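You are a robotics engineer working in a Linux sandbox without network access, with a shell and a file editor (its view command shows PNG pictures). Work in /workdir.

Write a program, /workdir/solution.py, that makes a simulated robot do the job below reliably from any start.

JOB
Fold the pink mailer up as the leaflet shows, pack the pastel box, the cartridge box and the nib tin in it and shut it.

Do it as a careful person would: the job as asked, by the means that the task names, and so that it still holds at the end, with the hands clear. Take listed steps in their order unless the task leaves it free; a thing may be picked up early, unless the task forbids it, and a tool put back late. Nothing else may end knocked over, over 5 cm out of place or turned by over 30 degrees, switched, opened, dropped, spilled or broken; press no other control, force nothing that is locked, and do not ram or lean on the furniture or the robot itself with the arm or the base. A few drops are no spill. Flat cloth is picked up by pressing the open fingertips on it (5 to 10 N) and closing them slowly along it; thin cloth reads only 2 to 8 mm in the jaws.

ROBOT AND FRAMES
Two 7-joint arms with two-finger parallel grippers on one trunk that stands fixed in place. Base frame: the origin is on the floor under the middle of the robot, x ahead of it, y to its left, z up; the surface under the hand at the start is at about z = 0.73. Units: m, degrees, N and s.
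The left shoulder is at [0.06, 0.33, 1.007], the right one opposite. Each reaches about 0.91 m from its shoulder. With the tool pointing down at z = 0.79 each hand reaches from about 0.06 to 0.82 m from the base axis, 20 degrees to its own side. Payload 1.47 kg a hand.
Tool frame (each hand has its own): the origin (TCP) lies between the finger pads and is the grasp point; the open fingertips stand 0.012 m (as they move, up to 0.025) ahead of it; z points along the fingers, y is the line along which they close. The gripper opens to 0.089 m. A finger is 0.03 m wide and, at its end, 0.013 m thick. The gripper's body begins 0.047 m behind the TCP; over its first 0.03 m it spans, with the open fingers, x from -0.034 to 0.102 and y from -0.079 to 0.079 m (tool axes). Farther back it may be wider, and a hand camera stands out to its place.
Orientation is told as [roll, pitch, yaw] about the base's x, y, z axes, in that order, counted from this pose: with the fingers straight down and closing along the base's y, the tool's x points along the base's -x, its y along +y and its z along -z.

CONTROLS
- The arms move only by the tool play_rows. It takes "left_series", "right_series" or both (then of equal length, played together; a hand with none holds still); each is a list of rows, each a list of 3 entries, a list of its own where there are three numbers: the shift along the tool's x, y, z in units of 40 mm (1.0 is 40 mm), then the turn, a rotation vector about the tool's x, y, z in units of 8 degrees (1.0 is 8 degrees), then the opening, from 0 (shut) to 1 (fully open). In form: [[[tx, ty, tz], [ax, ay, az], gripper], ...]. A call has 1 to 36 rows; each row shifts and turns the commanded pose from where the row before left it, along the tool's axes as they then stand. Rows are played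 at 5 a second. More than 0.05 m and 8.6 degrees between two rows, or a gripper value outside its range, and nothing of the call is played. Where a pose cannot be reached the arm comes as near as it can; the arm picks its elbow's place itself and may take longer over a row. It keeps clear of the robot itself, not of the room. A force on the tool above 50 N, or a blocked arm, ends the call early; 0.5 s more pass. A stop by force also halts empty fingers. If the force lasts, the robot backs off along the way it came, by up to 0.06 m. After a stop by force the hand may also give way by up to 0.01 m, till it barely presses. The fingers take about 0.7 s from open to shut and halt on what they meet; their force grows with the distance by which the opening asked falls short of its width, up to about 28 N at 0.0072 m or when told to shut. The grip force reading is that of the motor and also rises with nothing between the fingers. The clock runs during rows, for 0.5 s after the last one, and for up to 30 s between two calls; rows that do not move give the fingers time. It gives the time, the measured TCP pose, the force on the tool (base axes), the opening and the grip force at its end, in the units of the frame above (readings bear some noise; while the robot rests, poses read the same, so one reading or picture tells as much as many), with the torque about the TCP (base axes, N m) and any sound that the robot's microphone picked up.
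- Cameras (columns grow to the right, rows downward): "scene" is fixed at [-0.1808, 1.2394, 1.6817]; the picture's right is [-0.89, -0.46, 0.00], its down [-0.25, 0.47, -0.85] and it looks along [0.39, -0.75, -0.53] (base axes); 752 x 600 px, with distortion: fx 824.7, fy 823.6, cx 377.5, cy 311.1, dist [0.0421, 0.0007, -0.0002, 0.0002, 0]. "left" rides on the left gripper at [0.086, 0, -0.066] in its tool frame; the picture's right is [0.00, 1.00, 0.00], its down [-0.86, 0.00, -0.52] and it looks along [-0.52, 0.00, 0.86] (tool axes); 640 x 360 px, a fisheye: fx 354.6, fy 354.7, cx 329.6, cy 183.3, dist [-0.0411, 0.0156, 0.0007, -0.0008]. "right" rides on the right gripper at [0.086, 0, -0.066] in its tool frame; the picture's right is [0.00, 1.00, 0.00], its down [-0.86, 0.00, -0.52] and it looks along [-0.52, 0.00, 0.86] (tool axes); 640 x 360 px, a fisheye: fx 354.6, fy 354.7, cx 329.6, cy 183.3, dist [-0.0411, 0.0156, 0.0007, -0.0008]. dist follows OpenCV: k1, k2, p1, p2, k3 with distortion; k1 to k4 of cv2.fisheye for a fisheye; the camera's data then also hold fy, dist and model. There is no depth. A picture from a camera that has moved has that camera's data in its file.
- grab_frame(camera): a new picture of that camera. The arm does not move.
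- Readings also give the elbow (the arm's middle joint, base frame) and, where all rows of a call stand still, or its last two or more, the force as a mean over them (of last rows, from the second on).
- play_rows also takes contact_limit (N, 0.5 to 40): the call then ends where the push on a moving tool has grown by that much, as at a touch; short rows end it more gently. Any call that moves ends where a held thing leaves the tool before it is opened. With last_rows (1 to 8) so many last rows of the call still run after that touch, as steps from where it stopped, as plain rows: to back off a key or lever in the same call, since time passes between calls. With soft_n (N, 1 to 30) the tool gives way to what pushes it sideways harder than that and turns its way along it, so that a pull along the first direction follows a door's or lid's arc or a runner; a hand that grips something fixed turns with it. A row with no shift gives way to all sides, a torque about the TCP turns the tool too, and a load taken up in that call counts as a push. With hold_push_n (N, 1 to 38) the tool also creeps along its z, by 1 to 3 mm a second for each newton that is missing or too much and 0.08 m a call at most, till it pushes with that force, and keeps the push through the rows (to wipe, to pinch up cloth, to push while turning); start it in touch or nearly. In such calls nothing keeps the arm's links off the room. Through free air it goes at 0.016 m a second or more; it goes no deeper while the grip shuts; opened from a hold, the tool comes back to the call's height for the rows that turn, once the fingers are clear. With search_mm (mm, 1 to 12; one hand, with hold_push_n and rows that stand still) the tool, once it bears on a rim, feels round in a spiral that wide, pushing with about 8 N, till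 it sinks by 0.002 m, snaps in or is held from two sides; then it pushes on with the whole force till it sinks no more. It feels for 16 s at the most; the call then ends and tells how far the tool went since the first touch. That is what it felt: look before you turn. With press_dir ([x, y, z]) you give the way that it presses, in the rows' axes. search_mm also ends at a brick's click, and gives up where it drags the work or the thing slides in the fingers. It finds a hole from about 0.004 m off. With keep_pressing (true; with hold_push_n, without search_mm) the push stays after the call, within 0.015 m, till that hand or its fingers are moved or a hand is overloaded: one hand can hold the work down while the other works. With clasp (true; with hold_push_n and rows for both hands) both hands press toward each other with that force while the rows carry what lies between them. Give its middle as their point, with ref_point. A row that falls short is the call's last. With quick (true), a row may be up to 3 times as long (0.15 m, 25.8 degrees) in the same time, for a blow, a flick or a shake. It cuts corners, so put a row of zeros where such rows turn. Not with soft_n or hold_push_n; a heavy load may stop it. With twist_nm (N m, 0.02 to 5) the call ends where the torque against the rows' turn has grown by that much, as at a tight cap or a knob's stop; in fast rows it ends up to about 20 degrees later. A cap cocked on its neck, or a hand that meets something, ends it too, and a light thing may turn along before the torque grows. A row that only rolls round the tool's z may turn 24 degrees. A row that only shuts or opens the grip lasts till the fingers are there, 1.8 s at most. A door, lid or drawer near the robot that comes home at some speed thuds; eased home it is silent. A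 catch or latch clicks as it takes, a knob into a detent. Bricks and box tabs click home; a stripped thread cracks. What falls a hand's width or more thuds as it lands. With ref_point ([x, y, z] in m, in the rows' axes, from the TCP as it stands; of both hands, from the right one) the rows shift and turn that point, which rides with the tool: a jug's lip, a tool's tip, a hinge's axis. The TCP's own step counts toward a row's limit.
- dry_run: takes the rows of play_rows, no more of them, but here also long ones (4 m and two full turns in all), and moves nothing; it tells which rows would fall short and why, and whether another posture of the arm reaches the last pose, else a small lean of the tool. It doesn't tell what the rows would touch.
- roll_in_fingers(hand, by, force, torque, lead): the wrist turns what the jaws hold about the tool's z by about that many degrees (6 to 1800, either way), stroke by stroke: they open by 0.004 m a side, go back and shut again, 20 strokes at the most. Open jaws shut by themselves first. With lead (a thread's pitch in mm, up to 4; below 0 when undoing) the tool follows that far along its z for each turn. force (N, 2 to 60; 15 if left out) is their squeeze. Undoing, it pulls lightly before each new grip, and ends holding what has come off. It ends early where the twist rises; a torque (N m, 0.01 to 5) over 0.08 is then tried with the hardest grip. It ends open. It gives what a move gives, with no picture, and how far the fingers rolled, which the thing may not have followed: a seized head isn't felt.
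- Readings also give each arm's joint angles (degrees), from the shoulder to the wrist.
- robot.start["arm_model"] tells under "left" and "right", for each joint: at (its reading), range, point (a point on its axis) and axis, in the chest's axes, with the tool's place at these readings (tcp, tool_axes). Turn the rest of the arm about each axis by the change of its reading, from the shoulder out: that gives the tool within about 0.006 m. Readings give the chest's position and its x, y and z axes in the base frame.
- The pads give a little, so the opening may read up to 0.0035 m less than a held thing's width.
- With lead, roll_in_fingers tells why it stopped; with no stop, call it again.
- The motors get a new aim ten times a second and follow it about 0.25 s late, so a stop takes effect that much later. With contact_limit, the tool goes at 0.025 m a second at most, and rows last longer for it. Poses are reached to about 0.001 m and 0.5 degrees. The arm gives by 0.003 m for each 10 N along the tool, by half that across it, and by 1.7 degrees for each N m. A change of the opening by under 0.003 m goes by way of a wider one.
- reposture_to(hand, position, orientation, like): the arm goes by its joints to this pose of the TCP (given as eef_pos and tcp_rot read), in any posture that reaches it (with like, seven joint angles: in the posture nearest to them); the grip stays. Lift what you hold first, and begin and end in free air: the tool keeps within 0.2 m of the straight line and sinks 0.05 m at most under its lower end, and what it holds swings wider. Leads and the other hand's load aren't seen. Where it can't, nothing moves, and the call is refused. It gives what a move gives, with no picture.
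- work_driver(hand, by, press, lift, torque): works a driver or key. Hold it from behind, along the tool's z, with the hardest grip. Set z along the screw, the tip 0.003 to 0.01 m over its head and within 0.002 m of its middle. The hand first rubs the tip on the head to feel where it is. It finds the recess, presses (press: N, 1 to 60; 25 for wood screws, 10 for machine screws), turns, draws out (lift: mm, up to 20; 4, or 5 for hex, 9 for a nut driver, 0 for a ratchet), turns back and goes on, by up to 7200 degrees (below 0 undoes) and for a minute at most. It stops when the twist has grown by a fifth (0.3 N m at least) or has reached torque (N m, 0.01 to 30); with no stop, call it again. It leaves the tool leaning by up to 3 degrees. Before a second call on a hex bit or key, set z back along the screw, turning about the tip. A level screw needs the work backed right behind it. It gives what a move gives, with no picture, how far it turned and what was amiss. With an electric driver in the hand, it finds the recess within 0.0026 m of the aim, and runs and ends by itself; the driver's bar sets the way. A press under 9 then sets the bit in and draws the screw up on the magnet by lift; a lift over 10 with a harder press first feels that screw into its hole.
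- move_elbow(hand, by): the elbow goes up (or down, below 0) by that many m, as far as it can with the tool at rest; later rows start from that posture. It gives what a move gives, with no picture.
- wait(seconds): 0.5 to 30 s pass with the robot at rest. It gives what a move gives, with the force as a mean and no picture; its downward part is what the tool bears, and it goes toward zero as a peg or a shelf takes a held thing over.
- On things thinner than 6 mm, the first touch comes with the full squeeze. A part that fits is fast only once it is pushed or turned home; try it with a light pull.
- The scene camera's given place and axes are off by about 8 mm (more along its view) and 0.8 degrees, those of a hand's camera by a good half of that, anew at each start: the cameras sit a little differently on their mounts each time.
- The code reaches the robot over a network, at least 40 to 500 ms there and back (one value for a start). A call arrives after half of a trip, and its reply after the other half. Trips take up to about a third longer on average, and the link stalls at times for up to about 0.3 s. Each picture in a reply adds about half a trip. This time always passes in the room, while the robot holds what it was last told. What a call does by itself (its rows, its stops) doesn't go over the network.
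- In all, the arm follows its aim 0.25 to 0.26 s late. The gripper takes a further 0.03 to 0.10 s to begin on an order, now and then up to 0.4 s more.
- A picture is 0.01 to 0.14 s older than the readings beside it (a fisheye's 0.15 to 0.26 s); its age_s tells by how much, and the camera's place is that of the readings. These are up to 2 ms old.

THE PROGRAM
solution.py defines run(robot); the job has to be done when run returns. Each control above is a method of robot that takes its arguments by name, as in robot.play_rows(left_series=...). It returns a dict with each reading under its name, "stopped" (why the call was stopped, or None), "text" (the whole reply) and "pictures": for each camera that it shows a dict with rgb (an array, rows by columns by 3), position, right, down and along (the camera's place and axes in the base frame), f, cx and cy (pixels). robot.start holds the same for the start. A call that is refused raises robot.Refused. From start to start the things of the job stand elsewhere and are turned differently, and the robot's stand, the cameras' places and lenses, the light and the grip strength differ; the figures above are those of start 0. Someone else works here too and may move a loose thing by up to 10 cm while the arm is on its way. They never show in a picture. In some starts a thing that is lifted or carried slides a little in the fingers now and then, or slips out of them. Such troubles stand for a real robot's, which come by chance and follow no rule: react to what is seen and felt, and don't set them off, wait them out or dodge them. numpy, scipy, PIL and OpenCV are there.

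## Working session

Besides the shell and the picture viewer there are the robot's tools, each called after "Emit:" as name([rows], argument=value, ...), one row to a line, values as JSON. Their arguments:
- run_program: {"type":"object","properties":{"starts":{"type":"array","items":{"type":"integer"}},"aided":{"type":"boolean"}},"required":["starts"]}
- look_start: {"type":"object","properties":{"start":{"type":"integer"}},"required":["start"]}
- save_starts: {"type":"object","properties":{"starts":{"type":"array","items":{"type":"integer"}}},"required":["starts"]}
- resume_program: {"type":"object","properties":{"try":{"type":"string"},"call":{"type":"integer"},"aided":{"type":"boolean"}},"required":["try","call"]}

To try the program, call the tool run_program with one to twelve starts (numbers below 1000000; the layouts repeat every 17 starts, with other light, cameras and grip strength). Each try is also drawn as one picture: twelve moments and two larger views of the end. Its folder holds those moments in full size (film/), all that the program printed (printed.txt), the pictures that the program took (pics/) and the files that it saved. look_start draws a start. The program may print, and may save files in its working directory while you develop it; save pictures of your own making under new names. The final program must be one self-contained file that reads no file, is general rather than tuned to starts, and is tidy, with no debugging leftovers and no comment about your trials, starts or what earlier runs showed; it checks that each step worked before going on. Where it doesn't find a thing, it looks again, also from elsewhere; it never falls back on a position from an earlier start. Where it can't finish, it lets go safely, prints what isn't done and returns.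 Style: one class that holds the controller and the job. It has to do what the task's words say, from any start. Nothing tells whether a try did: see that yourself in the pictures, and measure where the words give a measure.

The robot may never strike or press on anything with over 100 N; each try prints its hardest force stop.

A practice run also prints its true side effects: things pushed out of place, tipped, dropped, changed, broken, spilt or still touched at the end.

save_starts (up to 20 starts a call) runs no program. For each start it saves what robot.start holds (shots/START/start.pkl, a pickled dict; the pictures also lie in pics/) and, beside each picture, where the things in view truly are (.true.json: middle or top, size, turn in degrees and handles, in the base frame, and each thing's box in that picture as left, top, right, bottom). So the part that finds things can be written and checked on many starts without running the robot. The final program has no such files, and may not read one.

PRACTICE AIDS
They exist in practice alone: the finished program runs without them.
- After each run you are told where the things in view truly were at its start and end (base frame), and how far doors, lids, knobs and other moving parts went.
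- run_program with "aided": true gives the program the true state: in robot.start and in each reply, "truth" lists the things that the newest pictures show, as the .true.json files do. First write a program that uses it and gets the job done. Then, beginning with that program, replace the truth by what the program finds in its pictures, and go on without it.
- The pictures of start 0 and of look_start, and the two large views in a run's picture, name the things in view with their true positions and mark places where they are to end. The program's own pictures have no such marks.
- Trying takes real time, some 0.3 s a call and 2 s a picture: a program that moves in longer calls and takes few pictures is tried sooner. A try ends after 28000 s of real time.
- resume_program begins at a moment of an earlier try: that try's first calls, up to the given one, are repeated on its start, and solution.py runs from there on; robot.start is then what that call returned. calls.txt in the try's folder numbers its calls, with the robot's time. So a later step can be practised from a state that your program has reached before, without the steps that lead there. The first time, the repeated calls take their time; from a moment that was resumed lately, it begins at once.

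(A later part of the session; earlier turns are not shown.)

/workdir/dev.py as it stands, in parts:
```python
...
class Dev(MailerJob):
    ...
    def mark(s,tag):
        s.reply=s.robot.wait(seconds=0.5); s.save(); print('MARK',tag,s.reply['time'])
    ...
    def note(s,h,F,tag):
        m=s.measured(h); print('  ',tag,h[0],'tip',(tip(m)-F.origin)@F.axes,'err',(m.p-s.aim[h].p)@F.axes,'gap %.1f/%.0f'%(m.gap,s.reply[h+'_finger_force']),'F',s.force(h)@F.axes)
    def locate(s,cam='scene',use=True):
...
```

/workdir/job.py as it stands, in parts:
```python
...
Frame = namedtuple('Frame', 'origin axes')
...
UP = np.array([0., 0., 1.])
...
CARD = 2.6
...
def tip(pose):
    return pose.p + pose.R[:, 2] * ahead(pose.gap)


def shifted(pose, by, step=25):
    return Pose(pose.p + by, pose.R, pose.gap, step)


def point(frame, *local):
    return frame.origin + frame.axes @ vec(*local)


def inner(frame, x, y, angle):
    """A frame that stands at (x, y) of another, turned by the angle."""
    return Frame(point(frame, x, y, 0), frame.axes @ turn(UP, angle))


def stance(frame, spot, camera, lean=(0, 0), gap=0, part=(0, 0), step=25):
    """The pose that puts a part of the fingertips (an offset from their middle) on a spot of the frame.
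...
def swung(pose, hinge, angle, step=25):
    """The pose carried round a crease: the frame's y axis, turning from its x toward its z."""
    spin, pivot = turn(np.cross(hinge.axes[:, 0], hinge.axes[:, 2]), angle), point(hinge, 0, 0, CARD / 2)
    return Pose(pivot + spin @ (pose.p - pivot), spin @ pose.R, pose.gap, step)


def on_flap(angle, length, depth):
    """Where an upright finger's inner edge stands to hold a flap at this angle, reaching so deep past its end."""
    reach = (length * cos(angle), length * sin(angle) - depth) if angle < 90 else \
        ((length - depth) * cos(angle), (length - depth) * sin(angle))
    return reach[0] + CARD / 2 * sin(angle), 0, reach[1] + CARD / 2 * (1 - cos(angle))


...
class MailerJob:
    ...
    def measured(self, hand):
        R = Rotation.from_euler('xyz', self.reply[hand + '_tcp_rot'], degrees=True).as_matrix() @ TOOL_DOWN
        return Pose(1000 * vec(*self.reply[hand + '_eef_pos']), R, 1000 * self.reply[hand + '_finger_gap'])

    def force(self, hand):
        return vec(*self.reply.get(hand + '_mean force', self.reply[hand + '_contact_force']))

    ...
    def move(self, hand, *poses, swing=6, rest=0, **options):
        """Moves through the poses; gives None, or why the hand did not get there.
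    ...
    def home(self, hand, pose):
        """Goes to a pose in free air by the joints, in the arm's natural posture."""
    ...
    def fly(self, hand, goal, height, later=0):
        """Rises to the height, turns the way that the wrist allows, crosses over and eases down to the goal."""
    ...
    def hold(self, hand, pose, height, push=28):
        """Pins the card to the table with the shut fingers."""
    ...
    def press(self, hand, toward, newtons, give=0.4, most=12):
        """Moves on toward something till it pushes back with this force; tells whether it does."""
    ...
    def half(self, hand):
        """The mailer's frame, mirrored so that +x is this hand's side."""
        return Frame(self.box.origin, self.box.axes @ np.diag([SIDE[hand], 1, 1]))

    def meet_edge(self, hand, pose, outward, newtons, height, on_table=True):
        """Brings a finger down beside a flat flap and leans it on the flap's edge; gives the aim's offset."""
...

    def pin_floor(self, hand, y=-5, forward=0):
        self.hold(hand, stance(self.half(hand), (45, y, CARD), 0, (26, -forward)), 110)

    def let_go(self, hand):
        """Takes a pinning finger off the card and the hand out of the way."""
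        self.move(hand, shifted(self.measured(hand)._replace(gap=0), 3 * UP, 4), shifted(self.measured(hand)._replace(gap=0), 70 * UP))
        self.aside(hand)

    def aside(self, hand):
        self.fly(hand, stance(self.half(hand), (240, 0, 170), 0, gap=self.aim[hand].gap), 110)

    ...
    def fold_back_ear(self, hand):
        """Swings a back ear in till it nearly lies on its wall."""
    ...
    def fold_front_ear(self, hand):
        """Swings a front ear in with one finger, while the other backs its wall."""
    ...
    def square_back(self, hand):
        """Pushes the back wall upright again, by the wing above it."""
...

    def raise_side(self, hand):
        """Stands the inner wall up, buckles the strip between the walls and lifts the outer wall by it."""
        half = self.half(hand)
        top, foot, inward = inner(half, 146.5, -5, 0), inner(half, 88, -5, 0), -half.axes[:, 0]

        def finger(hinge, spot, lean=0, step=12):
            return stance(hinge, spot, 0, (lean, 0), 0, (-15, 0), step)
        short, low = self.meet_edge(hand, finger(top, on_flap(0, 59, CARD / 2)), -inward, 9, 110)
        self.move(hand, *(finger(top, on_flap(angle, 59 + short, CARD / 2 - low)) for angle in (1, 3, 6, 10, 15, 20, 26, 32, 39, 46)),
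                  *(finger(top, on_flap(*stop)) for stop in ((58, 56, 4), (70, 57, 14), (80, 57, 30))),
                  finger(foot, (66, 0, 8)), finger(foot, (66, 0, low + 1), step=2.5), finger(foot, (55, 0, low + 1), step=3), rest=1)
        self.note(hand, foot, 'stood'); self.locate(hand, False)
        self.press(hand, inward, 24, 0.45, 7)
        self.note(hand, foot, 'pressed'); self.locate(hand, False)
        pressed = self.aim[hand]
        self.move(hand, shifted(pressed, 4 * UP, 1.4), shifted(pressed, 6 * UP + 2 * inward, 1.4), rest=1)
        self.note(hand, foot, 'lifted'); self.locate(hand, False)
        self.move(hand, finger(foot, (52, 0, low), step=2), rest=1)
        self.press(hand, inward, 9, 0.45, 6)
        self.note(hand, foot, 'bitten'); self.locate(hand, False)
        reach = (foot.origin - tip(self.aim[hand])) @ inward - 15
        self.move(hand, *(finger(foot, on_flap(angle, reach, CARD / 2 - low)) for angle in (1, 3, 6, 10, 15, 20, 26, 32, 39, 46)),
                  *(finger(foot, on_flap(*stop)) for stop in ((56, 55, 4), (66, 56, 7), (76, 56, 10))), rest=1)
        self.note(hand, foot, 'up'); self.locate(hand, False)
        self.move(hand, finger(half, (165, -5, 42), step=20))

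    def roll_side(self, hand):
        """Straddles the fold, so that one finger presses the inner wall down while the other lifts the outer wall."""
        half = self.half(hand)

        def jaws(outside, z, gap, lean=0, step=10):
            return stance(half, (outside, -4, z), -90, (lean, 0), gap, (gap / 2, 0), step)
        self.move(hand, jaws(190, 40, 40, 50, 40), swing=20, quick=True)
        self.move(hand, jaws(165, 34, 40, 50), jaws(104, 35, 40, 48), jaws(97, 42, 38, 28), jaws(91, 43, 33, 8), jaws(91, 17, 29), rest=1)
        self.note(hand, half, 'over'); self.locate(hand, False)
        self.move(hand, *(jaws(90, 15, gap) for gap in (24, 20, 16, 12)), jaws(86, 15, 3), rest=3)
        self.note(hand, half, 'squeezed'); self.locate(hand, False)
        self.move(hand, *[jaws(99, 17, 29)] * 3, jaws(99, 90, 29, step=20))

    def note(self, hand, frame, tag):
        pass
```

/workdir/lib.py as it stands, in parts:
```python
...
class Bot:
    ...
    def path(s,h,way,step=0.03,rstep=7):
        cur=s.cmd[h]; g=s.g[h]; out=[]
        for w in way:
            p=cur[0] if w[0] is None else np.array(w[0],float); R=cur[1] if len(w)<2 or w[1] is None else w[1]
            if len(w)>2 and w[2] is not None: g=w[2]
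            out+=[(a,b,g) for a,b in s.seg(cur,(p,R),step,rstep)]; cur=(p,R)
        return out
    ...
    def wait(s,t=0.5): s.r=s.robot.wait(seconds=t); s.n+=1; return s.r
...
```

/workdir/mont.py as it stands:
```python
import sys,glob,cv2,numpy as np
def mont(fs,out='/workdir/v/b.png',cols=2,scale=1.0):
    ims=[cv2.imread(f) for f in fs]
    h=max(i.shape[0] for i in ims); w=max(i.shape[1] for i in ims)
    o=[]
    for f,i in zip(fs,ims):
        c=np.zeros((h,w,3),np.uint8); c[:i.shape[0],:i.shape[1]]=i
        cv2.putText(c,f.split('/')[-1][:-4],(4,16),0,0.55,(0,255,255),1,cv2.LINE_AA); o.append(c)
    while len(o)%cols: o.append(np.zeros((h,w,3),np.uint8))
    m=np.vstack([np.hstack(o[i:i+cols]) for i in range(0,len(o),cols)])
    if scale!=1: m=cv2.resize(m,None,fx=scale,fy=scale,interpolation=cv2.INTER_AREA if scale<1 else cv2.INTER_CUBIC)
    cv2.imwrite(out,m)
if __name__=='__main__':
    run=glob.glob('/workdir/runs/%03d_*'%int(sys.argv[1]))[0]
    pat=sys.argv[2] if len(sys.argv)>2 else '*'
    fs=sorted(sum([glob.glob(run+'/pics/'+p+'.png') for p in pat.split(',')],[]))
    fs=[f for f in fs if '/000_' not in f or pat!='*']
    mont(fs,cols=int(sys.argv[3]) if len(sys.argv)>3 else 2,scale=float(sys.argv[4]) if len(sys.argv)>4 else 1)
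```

```bash
cd /workdir; cut -c1-190 runs/068_start0/log.txt; ls runs/068_start0/pics | tr '\n' ' '; python mont.py 68 '*' 4 0.6; tail -28 runs/068_start0/calls.txt | tr '\n' ';'
```

```text
r t=339.2 aim=[ 371.7 -208.4  976.2] err=[-1.8 -0.   1.3] F=[ 0.5 -0.7 -0.5] gap=26.5 q=[106, -96, -45, 167, -91, 106, 84] el=[ 179.4 -602.6 1011.5] | [383.7  33.2 760.8] [-3.   6.2 34. ] 
r t=342.2 aim=[ 390.6 -273.   985. ] err=[ 0.3 -0.   0.3] F=[ 0.3 -0.2  0. ] gap=26.5 q=[9, -27, 1, 139, 0, 68, 99] el=[ -26.9 -340.4 1295.2] | [383.8  33.1 760.8] [-2.3  5.8 33. ] 
r t=346.8 aim=[ 390.1 -110.4  824.2] err=[-0.3  0.2  0.2] F=[-0.1 -0.4 -0.4] gap=0.0 q=[16, -2, 15, 146, 14, 32, 110] el=[  96.1 -303.8 1300.1] | [383.9  32.9 760.8] [-1.4  5.2 33. ] 
r t=349.0 aim=[ 390.1 -110.4  812.2] err=[-0.3 -0.5  1.4] F=[-0.6 -0.1  2.1] gap=0.0 q=[16, 0, 15, 147, 14, 29, 110] el=[ 104.7 -301.9 1301.4] | [383.9  32.9 760.8] [-2.3  5.7 34.1] 
r t=350.9 aim=[ 390.1 -110.4  809.2] err=[-0.2  0.6  3.5] F=[-3.5  0.3  8.6] gap=0.0 q=[16, 0, 15, 147, 14, 29, 109] el=[ 107.1 -301.  1302.2] | [383.9  32.8 760.8] [-2.   5.1 33.5] 
r t=353.0 aim=[ 390.1 -110.4  806.2] err=[-0.1  0.6  6.4] F=[-3.6 -0.1 12.6] gap=0.0 q=[16, 0, 15, 147, 14, 29, 109] el=[ 107.1 -301.  1302.2] | [384.   32.6 760.8] [-1.7  5.2 33.7] 
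r t=355.0 aim=[ 390.1 -110.4  803.2] err=[0.  1.  9.2] F=[-6.3 -1.2 19.5] gap=0.0 q=[17, 0, 15, 147, 14, 29, 109] el=[ 107.1 -299.  1298.8] | [384.   32.6 760.8] [-1.8  4.9 33.3] 
r t=357.0 aim=[ 390.1 -110.4  800.2] err=[ 0.2  1.  12.1] F=[-9.8 -1.2 26.5] gap=0.0 q=[16, 0, 15, 147, 14, 29, 109] el=[ 107.1 -299.  1298.8] | [384.   32.5 760.8] [-1.7  4.7 32.7] 
r t=359.1 aim=[ 390.1 -110.4  864.2] err=[ 0.2 -0.  -1.8] F=[-0.6  0.3  0.5] gap=0.0 q=[16, -7, 15, 145, 14, 39, 110] el=[  69.3 -314.2 1308.2] | [384.1  32.5 760.8] [-1.9  5.3 33.7] 
r t=362.1 aim=[ 392.4 -263.5  924.4] err=[ 1.3 -2.  -2.4] F=[ 0.  -0.8  0.1] gap=0.0 q=[6, -22, 4, 146, 2, 56, 99] el=[  -2.  -334.4 1294. ] | [384.2  32.3 760.8] [-3.3  6.1 36.6] 
l t=365.2 aim=[384.2  32.3 830.8] err=[3.2 0.9 0.2] F=[-0.4 -0.3  0.9] gap=0.0 q=[17, 2, 21, 144, 50, 26, 84] el=[ 113.8  294.2 1300.4] | [ 394.2 -265.2  921.7] [-0.4  0.6 -0.3] 
l t=368.2 aim=[388.6 216.4 924.4] err=[ 5.7 -1.3  1.1] F=[-0.4  0.6  0.1] gap=0.0 q=[12, -19, 7, 143, 3, 57, 107] el=[  13.9  335.1 1299.9] | [ 394.2 -264.9  921.9] [-0.1 -0.2  0. ] 
l t=371.7 aim=[391.  -38.3 814.6] err=[ 1.   0.1 -0.6] F=[ 1.2  0.3 -0.1] gap=80.4 q=[16, 15, 30, 134, 22, 21, 114] el=[ 165.   272.9 1275.2] | [ 394.2 -265.   921.9] [-0.8 -0.5 -0.5] 
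l t=374.9 aim=[434.7 154.4 915.5] err=[ 1.7 -0.6 -4.6] F=[-0.   0.3  0. ] gap=80.4 q=[16, -6, 9, 133, 2, 54, 100] el=[  80.3  315.1 1302.4] | [ 394.2 -264.9  921.9] [0.1 0.5 0.1] 
201_right.json 201_right.png 208_right.json 208_right.png 210_right.json 210_right.png 212_right.json 212_right.png 214_right.json 214_right.png 216_right.json 216_right.png 218_right.json 218_right.png 220_left.json 220_left.png 225_left.json 225_left.png 227_scene.json 227_scene.png 150 332.9 s grab_frame;151 336.2 s play_rows;152 336.6 s grab_frame;153 339.2 s play_rows;154 342.2 s reposture_to;155 343.6 s wait;156 346.8 s play_rows;157 349.0 s play_rows;158 349.3 s grab_frame;159 350.9 s play_rows;160 351.3 s grab_frame;161 353.0 s play_rows;162 353.3 s grab_frame;163 355.0 s play_rows;164 355.4 s grab_frame;165 357.0 s play_rows;166 357.3 s grab_frame;167 359.1 s play_rows;168 359.5 s grab_frame;169 362.1 s play_rows;170 362.5 s grab_frame;171 365.2 s play_rows;172 368.2 s play_rows;173 371.7 s play_rows;174 372.0 s grab_frame;175 374.9 s play_rows;176 375.3 s grab_frame;177 376.8 s wait;
```

View /workdir/v/b.png

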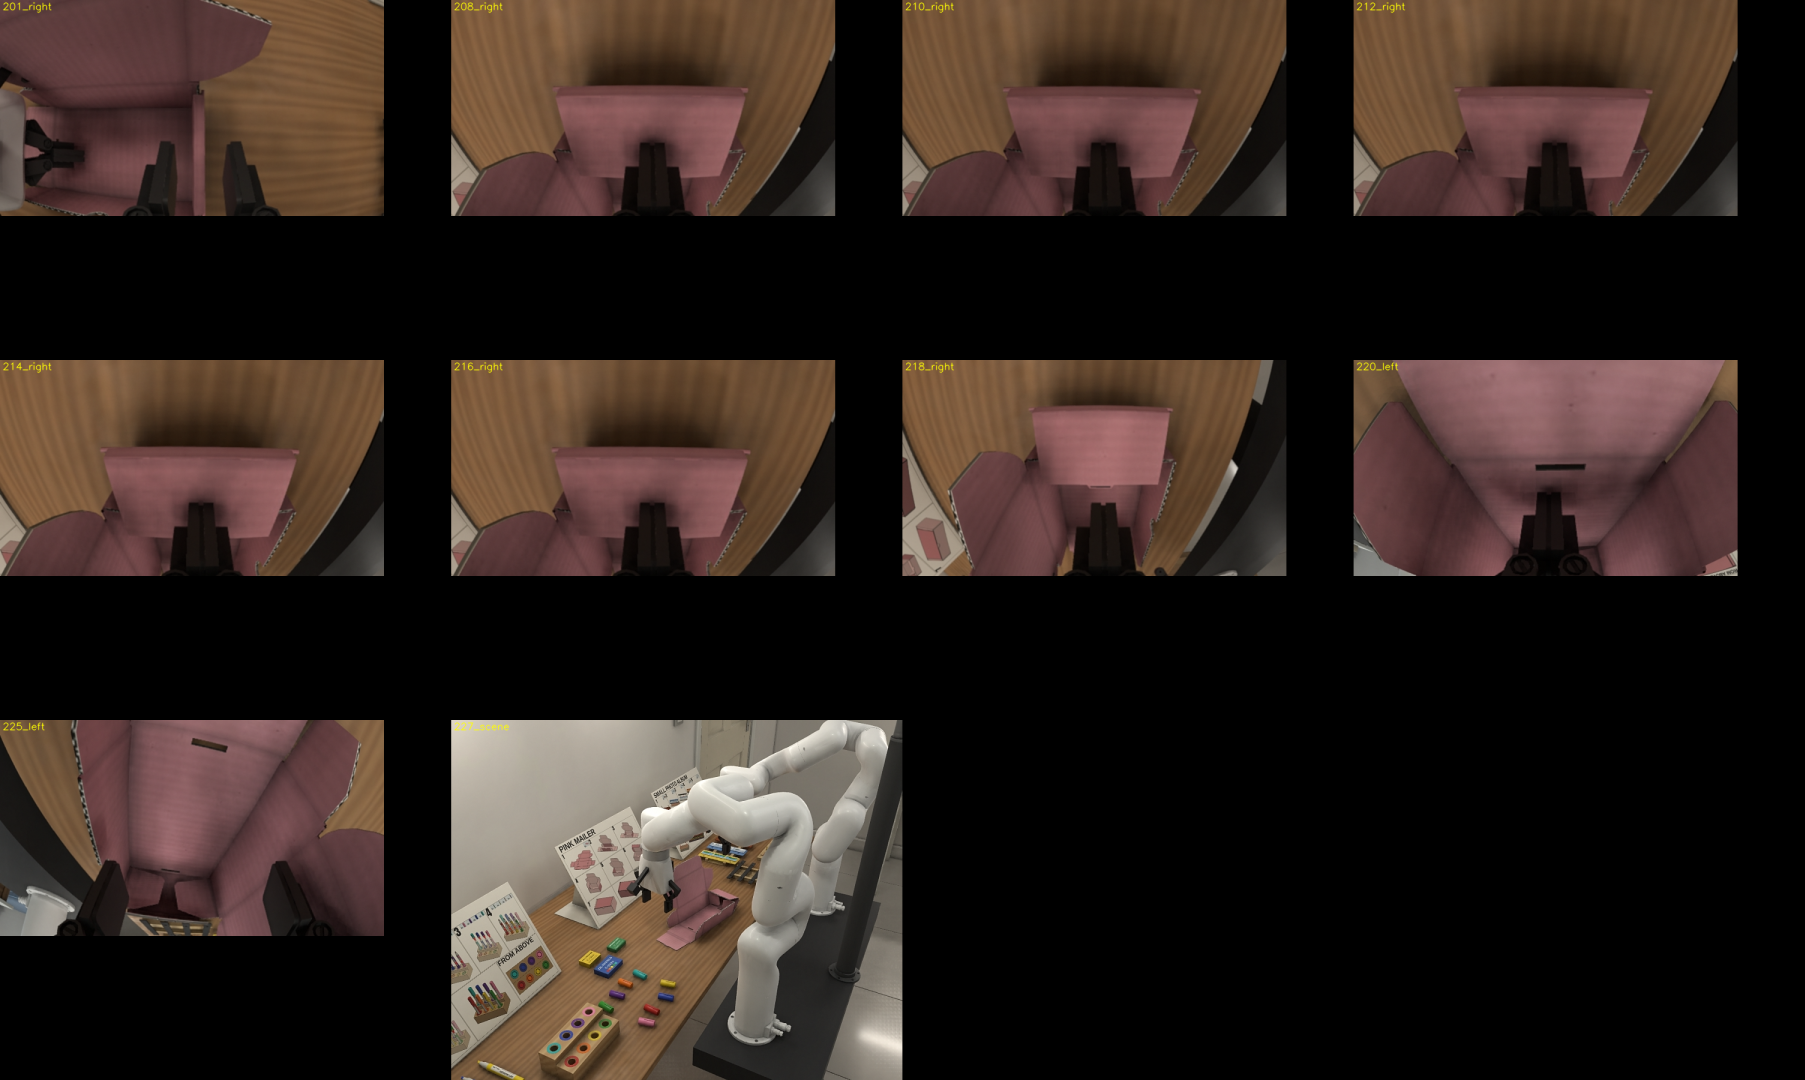

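```bash
cd /workdir; cat > solution.py <<'E'
import sys; sys.path.insert(0,'/workdir')
from dev import *
def run(robot):
    s=Dev(robot); h='right'; half=s.half(h)
    def jaws(x,y,z,gap,lean=0,slant=30,step=10):
        pose=stance(half,(x,y,z),90,(0,-slant),gap)
        return pose._replace(step=step)
    for x,z,g in ((85.5,30,11),(85.5,27,2),(85.5,27,8.5),(85.5,19,8.5),(85.5,14,8.5),(85.5,10,8.5),(85.5,7,8.5)):
        s.move(h,jaws(x,31,z,g,0,42,2.5),rest=3); s.note(h,half,'down %d %d'%(z,g)); s.locate(h,False)
        if s.force(h)[2]>32: break
    s.move(h,jaws(85,31,22,8.5,0,42,4),*[jaws(85,31,24,27,0,42)]*4,jaws(85,0,100,27,0,42,20)); s.locate(h)
    s.robot.wait(seconds=8); s.locate(h)
E
```

```text
(no output)
```

Emit:
resume_program(try="065_start0", call=136, aided=true)

```text
start 0: the program ran to its end; ended at 387 s after 40 calls; force stops 0; side effects: post box is still touched; picture: runs/069_start0/film.png
truly, at the start (base frame, m): pink mailer middle [0.336, -0.126, 0.731], turned -103.0 degrees; pastel box middle [0.499, 0.161, 0.739], turned -111.0 degrees; pink mailer inside top [0.34, -0.126, 0.733], turned -103.0 degrees; cartridge box middle [0.599, 0.105, 0.738], turned -114.0 degrees; nib tin middle [0.302, 0.188, 0.738], turned -58.0 degrees; pink mailer tuck flap middle [0.553, -0.175, 0.731], turned to -0.0 degrees (shut 90.0, open 0.0); pink mailer lid middle [0.484, -0.159, 0.731], turned to -0.0 degrees (shut 90.0, open 0.0); pink mailer right lid wing middle [0.463, -0.254, 0.731], turned to 0.0 degrees (shut 90.0, open 0.0); pink mailer left lid wing middle [0.506, -0.065, 0.731], turned to 0.0 degrees (shut 90.0, open 0.0); pink mailer back wall middle [0.411, -0.143, 0.731], turned to -0.0 degrees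 (shut 90.0, open 0.0); mailer leaflet middle [0.752, -0.064, 0.863], turned -92.0 degrees; pink mailer right back ear middle [0.386, -0.246, 0.731], turned to 0.0 degrees (shut 90.0, open 0.0); pink mailer left back ear middle [0.433, -0.039, 0.731], turned to 0.0 degrees (shut 90.0, open 0.0); teal art marker cap middle [0.42, 0.289, 0.74], turned 82.0 degrees; yellow art marker cap middle [0.328, 0.286, 0.74], turned 102.0 degrees; pink mailer right outer wall middle [0.31, -0.239, 0.731], turned to -0.0 degrees (shut 90.0, open 0.0)
truly, at the end (base frame, m): pink mailer middle [0.394, -0.024, 0.731], turned -90.0 degrees; pastel box middle [0.521, 0.301, 0.739], turned -90.0 degrees; pink mailer inside top [0.398, -0.024, 0.733], turned -90.0 degrees; cartridge box middle [0.59, 0.299, 0.738], turned -90.0 degrees; nib tin middle [0.56, 0.201, 0.738], turned -90.0 degrees; pink mailer left outer wall middle [0.395, 0.092, 0.732], turned to 0.3 degrees (shut 90.0, open 0.0); pink mailer right wall top middle [0.393, -0.109, 0.787], turned to 87.7 degrees (shut 90.0, open 0.0); pink mailer left front ear middle [0.339, 0.083, 0.757], turned to -8.4 degrees (shut 90.0, open 0.0); pink mailer front wall middle [0.342, -0.023, 0.758], turned to 83.2 degrees (shut 90.0, open 0.0); pink mailer left back ear middle [0.45, 0.082, 0.757], turned to -8.9 degrees (shut 90.0, open 0.0); pink mailer back wall middle [0.446, -0.024, 0.759], turned to 83.2 degrees (shut 90.0, open 0.0); pink mailer right lid wing middle [0.454, -0.121, 0.834], turned to 1.0 degrees (shut 90.0, open 0.0); pink mailer right front ear middle [0.362, -0.109, 0.76], turned to 89.3 degrees (shut 90.0, open 0.0); pink mailer right inner wall middle [0.393, -0.105, 0.76], turned to 91.5 degrees (shut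 90.0, open 0.0); pink mailer right outer wall middle [0.393, -0.112, 0.759], turned to 89.4 degrees (shut 90.0, open 0.0); pink mailer left wall top middle [0.395, 0.123, 0.732], turned to -0.2 degrees (shut 90.0, open 0.0)
truly, parts that move: pink mailer tuck flap turns from 90 (shut) to 0 (open) degrees: -0 at the start, -0 to -0 on the way, -0 at the end; pink mailer lid turns from 90 (shut) to 0 (open) degrees: -0 at the start, -0 to -0 on the way, -0 at the end; pink mailer right lid wing turns from 90 (shut) to 0 (open) degrees: 0 at the start, 0 to 1.1 on the way, 1 at the end; pink mailer left lid wing turns from 90 (shut) to 0 (open) degrees: 0 at the start, 0 to 0 on the way, 0 at the end; pink mailer back wall turns from 90 (shut) to 0 (open) degrees: -0 at the start, -0 to 83.2 on the way, 83.2 at the end; pink mailer right back ear turns from 90 (shut) to 0 (open) degrees: 0 at the start, 0 to 90.6 on the way, 90.3 at the end; pink mailer left back ear turns from 90 (shut) to 0 (open) degrees: 0 at the start, -9 to 0 on the way, -8.9 at the end; pink mailer right outer wall turns from 90 (shut) to 0 (open) degrees: -0 at the start, -0 to 90.6 on the way, 89.4 at the end
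=81 fw=82 lbe=-9 lfe=-8 rbe=90 rfe=90 riw=120 row=90 rwt=59
   down 27 8 r tip [84.9 31.4 26.8] err [-0.4  0.5 -0. ] gap 10.6/9 F [-2.1 -0.4  0.1]
   at [390.  -23.4] -89.3 tilt 0 t=322 bw=81 fw=82 lbe=-9 lfe=-8 rbe=90 rfe=90 riw=122 row=90 rwt=57
   down 19 8 r tip [84.8 31.9 23.9] err [-0.7  0.8  4.9] gap 9.6/4 F [ 3.  -0.7  9.9]
   at [390.  -23.4] -89.3 tilt 0 t=325 bw=81 fw=82 lbe=-9 lfe=-8 rbe=90 rfe=90 riw=119 row=90 rwt=59
   down 14 8 r tip [85.  31.4 21.8] err [-0.5  0.5  8. ] gap 9.6/5 F [ 3.2  0.4 16.4]
   at [390.2 -23.4] -89.1 tilt 0 t=327 bw=81 fw=82 lbe=-9 lfe=-8 rbe=89 rfe=89 riw=106 row=90 rwt=73
  ! right 329.4 stopped in row 4 (right hand): the held thing left the tool; the commanded pose is now the measured one
   down 10 8 r tip [84.6 31.9 20.7] err [-0.9  1.  10.9] gap 10.2/5 F [ 6.6 -1.6 24.4]
   at [390.8 -23.4] -89.1 tilt 0 t=333 bw=81 fw=82 lbe=-9 lfe=-8 rbe=91 rfe=90 riw=99 row=90 rwt=80
  ! right 335.1 stopped in row 4 (right hand): the held thing left the tool; the commanded pose is now the measured one
  ! right 339.1 stopped in row 7 (right hand): the held thing left the tool; the commanded pose is now the measured one
  ! right 342.9 stopped in row 6 (right hand): the held thing left the tool; the commanded pose is now the measured one
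  ! right 346.8 stopped in row 6 (right hand): the held thing left the tool; the commanded pose is now the measured one
  ! right 350.6 stopped in row 6 (right hand): the held thing left the tool; the commanded pose is now the measured one
  ! right 354.2 stopped in row 6 (right hand): the held thing left the tool; the commanded pose is now the measured one
  ! right 357.9 stopped in row 6 (right hand): the held thing left the tool; the commanded pose is now the measured one
  ! right 361.5 stopped in row 5 (right hand): the held thing left the tool; the commanded pose is now the measured one
  ! right 365.0 stopped in row 6 (right hand): the held thing left the tool; the commanded pose is now the measured one
  ! right 369.1 stopped in row 6 (right hand): the held thing left the tool; the commanded pose is now the measured one
   down 7 8 r tip [84.  32.7 18.9] err [-1.6  2.1 12.3] gap 9.7/4 F [ 5.1  3.3 31.7]
   at [393.8 -22.2] -90.2 tilt 0 t=373 bw=83 fw=83 lbe=-9 lfe=-8 rbe=90 rfe=90 riw=91 row=90 rwt=89
   at [393.8 -22.6] -90.3 tilt 0 t=377 bw=83 fw=83 lbe=-9 lfe=-8 rfe=89 riw=92 row=89 rwt=88
   at [393.8 -23.6] -90.3 tilt 0 t=377 bw=83 fw=83 lbe=-9 lfe=-8 rfe=89 riw=92 row=89 rwt=88
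```

```bash
cd /workdir; python - <<'E'
s=open('job.py').read()
a=s.index('    def raise_side'); b=s.index('    def note(')
s=s[:a]+'''    def raise_side(self, hand):
        """Stands the inner wall up by its edge, then lifts the outer wall by the fold between the two."""
        half = self.half(hand)
        top, foot, inward = inner(half, 146.5, -5, 0), inner(half, 88, -5, 0), -half.axes[:, 0]
        arc = (1, 3, 6, 10, 15, 20, 26, 32, 39, 46)

        def finger(hinge, spot, lean=0, step=12):
            return stance(hinge, spot, 0, (lean, 0), 0, (-15, 0), step)
        short, low = self.meet_edge(hand, finger(top, on_flap(0, 59, CARD / 2)), -inward, 9, 110)
        self.move(hand, *(finger(top, on_flap(angle, 59 + short, CARD / 2 - low)) for angle in arc),
                  *(finger(top, on_flap(*stop)) for stop in ((58, 56, 4), (70, 57, 14), (80, 57, 30))),
                  finger(foot, (68, 0, 8)), finger(foot, (68, 0, low + 1), step=2.5), finger(foot, (59, 0, low + 1), step=3), rest=1)
        self.note(hand, foot, 'stood'); self.locate(hand, False)
        self.press(hand, inward, 10, 0.45, 6)
        self.note(hand, foot, 'bitten')
        reach = (foot.origin - tip(self.aim[hand])) @ inward - 15
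        self.move(hand, *(finger(foot, on_flap(angle, reach, CARD / 2 - low)) for angle in arc),
                  *(finger(foot, on_flap(*stop)) for stop in ((56, 55, 4), (66, 56, 7), (76, 56, 10), (84, 56, 12))), rest=1)
        self.note(hand, foot, 'up'); self.locate(hand, False)
        self.move(hand, finger(half, (165, -5, 42), step=20), finger(half, (215, -15, 110), step=40))

    def roll_side(self, hand):
        """Straddles the fold and squeezes both walls upright; the palm then presses the tab into its slot."""
        half = self.half(hand)

        def jaws(outside, y, z, gap, lean=0, slant=42, step=10):
            pose = stance(half, (outside, y, z), 90, (0, -slant), gap, (gap / 2, 0))
            return swung(pose, Frame(point(half, outside, y, z), half.axes), -lean, step)

        def astride(z, gap, step=10):
            return jaws(85.5 + gap / 2, 29, z, gap, step=step)
        self.fly(hand, jaws(200, 8, 48, 40, 50, 30), 110)
        self.move(hand, *(jaws(*stop, 30) for stop in ((165, 8, 38, 40, 50), (104, 8, 37, 40, 48), (97, 8, 44, 38, 28), (91, 10, 45, 33, 8))),
                  *(jaws(91, 27, 32, gap) for gap in (29, 24, 20, 16)), astride(28, 11), astride(27, 2), rest=3)
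        self.note(hand, half, 'squeezed'); self.locate(hand, False)
        self.move(hand, *[astride(27, 8.5)] * 3, astride(13, 8.5, 2.5), rest=1)
        self.note(hand, half, 'pressed'); self.locate(hand, False)
        self.move(hand, *[astride(13, 24)] * 3, astride(7, 24, 2.5), rest=2)
        self.note(hand, half, 'home'); self.locate(hand, False)
        self.move(hand, astride(30, 24), jaws(98, -10, 105, 24, step=25), jaws(200, -20, 200, 24, step=45))
        self.home(hand, stance(half, (250, 0, 230), 0, gap=24))

'''+s[b:]
s=s.replace('''    def pin_floor(self, hand, y=-5, forward=0):
        self.hold(hand, stance(self.half(hand), (45, y, CARD), 0, (26, -forward)), 110)''','''    def pin_floor(self, hand, y=-5, forward=0, x=45):
        self.hold(hand, stance(self.half(hand), (x, y, CARD), 0, (26, -forward)), 110)''')
s=s.replace('''        self.move(hand, shifted(self.measured(hand)._replace(gap=0), 3 * UP, 4), shifted(self.measured(hand)._replace(gap=0), 70 * UP))
''','''        pose = self.measured(hand)._replace(gap=0)
        self.move(hand, shifted(pose, 3 * UP, 4), shifted(pose, 70 * UP))
''')
open('job.py','w').write(s)
E
cat > solution.py <<'E'
import sys; sys.path.insert(0,'/workdir')
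from dev import *
def run(robot):
    s=Dev(robot); s.aside('right'); s.let_go('left'); s.locate()
    s.pin_floor('right',x=32); h='left'
    s.fold_back_ear(h); s.locate(h); s.fold_front_ear(h); s.locate(h); s.square_back(h); s.locate(h); s.mark('ears')
    s.raise_side(h); s.locate(h); s.roll_side(h); s.locate(h); s.let_go('right'); s.locate(); s.mark('left done')
    s.pin_floor('left',x=28); h='right'; s.locate(h)
    s.raise_side(h); s.locate(h); s.roll_side(h); s.locate(h); s.let_go('left'); s.locate(); s.mark('sides done')
E
```

```text
(no output)
```

Emit:
resume_program(try="057_start0", call=107, aided=true)

```text
start 0: the program ran to its end; ended at 443 s after 80 calls; force stops 0; side effects: none; picture: runs/070_start0/film.png
truly, at the start (base frame, m): pink mailer middle [0.336, -0.126, 0.731], turned -103.0 degrees; pastel box middle [0.499, 0.161, 0.739], turned -111.0 degrees; pink mailer inside top [0.34, -0.126, 0.733], turned -103.0 degrees; cartridge box middle [0.599, 0.105, 0.738], turned -114.0 degrees; nib tin middle [0.302, 0.188, 0.738], turned -58.0 degrees; pink mailer tuck flap middle [0.553, -0.175, 0.731], turned to -0.0 degrees (shut 90.0, open 0.0); pink mailer lid middle [0.484, -0.159, 0.731], turned to -0.0 degrees (shut 90.0, open 0.0); pink mailer right lid wing middle [0.463, -0.254, 0.731], turned to 0.0 degrees (shut 90.0, open 0.0); pink mailer left lid wing middle [0.506, -0.065, 0.731], turned to 0.0 degrees (shut 90.0, open 0.0); pink mailer back wall middle [0.411, -0.143, 0.731], turned to -0.0 degrees (shut 90.0, open 0.0); mailer leaflet middle [0.752, -0.064, 0.863], turned -92.0 degrees; pink mailer right back ear middle [0.386, -0.246, 0.731], turned to 0.0 degrees (shut 90.0, open 0.0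); pink mailer left back ear middle [0.433, -0.039, 0.731], turned to 0.0 degrees (shut 90.0, open 0.0); teal art marker cap middle [0.42, 0.289, 0.74], turned 82.0 degrees; yellow art marker cap middle [0.328, 0.286, 0.74], turned 102.0 degrees; pink mailer right outer wall middle [0.31, -0.239, 0.731], turned to -0.0 degrees (shut 90.0, open 0.0)
truly, at the end (base frame, m): pink mailer middle [0.392, -0.025, 0.731], turned -92.0 degrees; pastel box middle [0.521, 0.301, 0.739], turned -90.0 degrees; pink mailer inside top [0.396, -0.025, 0.733], turned -92.0 degrees; cartridge box middle [0.59, 0.299, 0.738], turned -90.0 degrees; nib tin middle [0.56, 0.201, 0.738], turned -90.0 degrees; pink mailer left lid wing middle [0.45, 0.069, 0.834], turned to 22.0 degrees (shut 90.0, open 0.0); pink mailer left wall top middle [0.397, 0.102, 0.775], turned to 37.2 degrees (shut 90.0, open 0.0); pink mailer left inner wall middle [0.396, 0.079, 0.79], turned to 68.9 degrees (shut 90.0, open 0.0); teal art marker cap middle [0.42, 0.289, 0.74], turned 82.0 degrees; yellow art marker cap middle [0.328, 0.286, 0.74], turned 102.0 degrees; pink mailer left outer wall middle [0.396, 0.083, 0.751], turned to 46.1 degrees (shut 90.0, open 0.0); pink mailer right lid wing middle [0.45, -0.124, 0.833], turned to -1.2 degrees (shut 90.0, open 0.0); orange art marker cap middle [0.436, 0.341, 0.74], turned 89.0 degrees; pink mailer left back ear middle [0.427, 0.063, 0.76], turned to 80.3 degrees (shut 90.0, open 0.0); pink mailer left front ear middle [0.364, 0.062, 0.76], turned to 89.0 degrees (shut 90.0, open 0.0); blue art marker cap middle [0.307, 0.336, 0.74], turned 102.0 degrees
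truly, parts that move: pink mailer tuck flap turns from 90 (shut) to 0 (open) degrees: -0 at the start, -0 to 1.3 on the way, 1.2 at the end; pink mailer lid turns from 90 (shut) to 0 (open) degrees: -0 at the start, -0 to 1.4 on the way, 1 at the end; pink mailer right lid wing turns from 90 (shut) to 0 (open) degrees: 0 at the start, -1.5 to 1.2 on the way, -1.2 at the end; pink mailer left lid wing turns from 90 (shut) to 0 (open) degrees: 0 at the start, -1.2 to 33 on the way, 22 at the end; pink mailer back wall turns from 90 (shut) to 0 (open) degrees: -0 at the start, -0 to 87.9 on the way, 82.2 at the end; pink mailer right back ear turns from 90 (shut) to 0 (open) degrees: 0 at the start, 0 to 91.2 on the way, 91.2 at the end; pink mailer left back ear turns from 90 (shut) to 0 (open) degrees: 0 at the start, -9 to 153.6 on the way, 80.3 at the end; pink mailer right outer wall turns from 90 (shut) to 0 (open) degrees: -0 at the start, -0 to 90.5 on the way, 90.5 at the end
79 fw=82 lbe=87 lfe=90 liw=38 llw=25 low=83 lwt=4 rbe=85 rfe=91
   at [390.1 -25.3] -90.9 tilt 0 t=335 bw=79 fw=82 lbe=80 lfe=90 liw=38 rbe=85 rfe=91
   squeezed l tip [84.8 25.8 29.5] err [-0.7 -3.3  2.9] gap 9.4/13 F [ 0.5 -7.6  8.6]
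   at [391.4 -24.8] -91.8 tilt 0 t=346 bw=78 fw=82 lbe=90 lfe=90 liw=121 llw=25 low=90 lwt=58 rbe=85 rfe=91
   pressed l tip [84.8 28.8 22.2] err [-0.6  0.   9.5] gap 10.0/4 F [-2.8 -4.9 22. ]
   at [391.6 -24.8] -91.8 tilt 0 t=350 bw=78 fw=82 lbe=90 lfe=90 liw=119 llw=25 low=90 lwt=59 rbe=85 rfe=91
   home l tip [85.  28.5 20.2] err [-0.3 -0.  13.7] gap 23.7/0 F [-0.8 -4.1 31.6]
   at [391.8 -24.8] -91.7 tilt 0 t=354 bw=79 fw=82 lbe=89 lfe=90 liw=101 llw=25 low=89 lwt=70 rbe=85 rfe=91
   at [392. -25.] -92.2 tilt 0 t=364 bw=82 fw=82 lbe=80 lfe=89 rbe=85 rfe=91
   at [392.  -25.1] -92.2 tilt 0 t=370 liw=69 llw=22 lwt=37 rbe=85 rfe=91 (bw~82)
MARK left done 371.6
   at [392.  -24.6] -91.9 tilt 0 t=381 bw=82 fw=82 lfe=89 liw=80 llw=22 low=45 lwt=40 rbe=85 rfe=91
   preload r tip [  0.5   1.9 -23.2] err [3.9 2.2 1.5] gap 0.0/22 F [9.6 1.7 2.8]
   stood r tip [77.9  2.3  1. ] err [3.8 2.4 0.3] gap 0.0/22 F [7.9 1.9 2.1]
   at [391.2 -24. ] -92.2 tilt 0 t=399 bw=82 fw=82 lfe=89 liw=79 low=45 lwt=40 rbe=85 rfe=91 riw=75 row=4 rwt=11
   bitten r tip [77.7  2.2  1. ] err [4.5 2.3 0.3] gap 0.0/22 F [10.3  1.3  1.6]
   up r tip [22.1  1.5 46.1] err [-0.1  1.5  1.2] gap 0.0/22 F [0.8 1.  0.3]
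   at [391.2 -24. ] -92.2 tilt 0 t=405 bw=81 fw=82 lfe=89 liw=79 low=46 lwt=40 rbe=88 rfe=91 riw=40 row=84 rwt=2
   at [391.1 -24. ] -92.3 tilt 0 t=408 bw=81 fw=82 lfe=89 liw=79 llw=22 low=46 lwt=40 rbe=86 rfe=91 riw=40
   squeezed r tip [84.8 27.  30. ] err [-0.6 -2.3  3.2] gap 9.0/12 F [ 0.1 -6.6  9.2]
   at [391.4 -24. ] -92.2 tilt 0 t=420 bw=81 fw=81 lbe=80 lfe=89 liw=79 low=46 rbe=90 rfe=90 riw=121 row=90 rwt=59
   pressed r tip [85.7 28.8 21.4] err [ 0.1 -0.2  8.5] gap 9.5/5 F [ 4.1 -4.9 21.5]
   at [391.4 -24.8] -92.2 tilt 0 t=424 bw=81 fw=81 lbe=80 lfe=89 liw=79 low=46 rbe=90 rfe=89 riw=104 row=90 rwt=76
  ! right 428.3 heard: click
   home r tip [82.9 28.2 18.5] err [-2.2 -0.3 12. ] gap 24.0/0 F [ 6.6 -2.4 30. ]
   at [391.4 -24.8] -92.2 tilt 0 t=428 bw=82 fw=82 lbe=80 lfe=89 liw=79 low=46 rbe=91 rfe=90 riw=96 row=90 rwt=83
   at [391.7 -24.7] -92.1 tilt 0 t=435 bw=82 fw=82 lbe=80 lfe=89 liw=79 llw=22 low=46 lwt=40 riw=98 rwt=81
   at [392.  -24.5] -92.0 tilt 0 t=441 lbe=80 lfe=89 liw=69 llw=22 low=46 lwt=37 (bw~83)
MARK sides done 442.6
```

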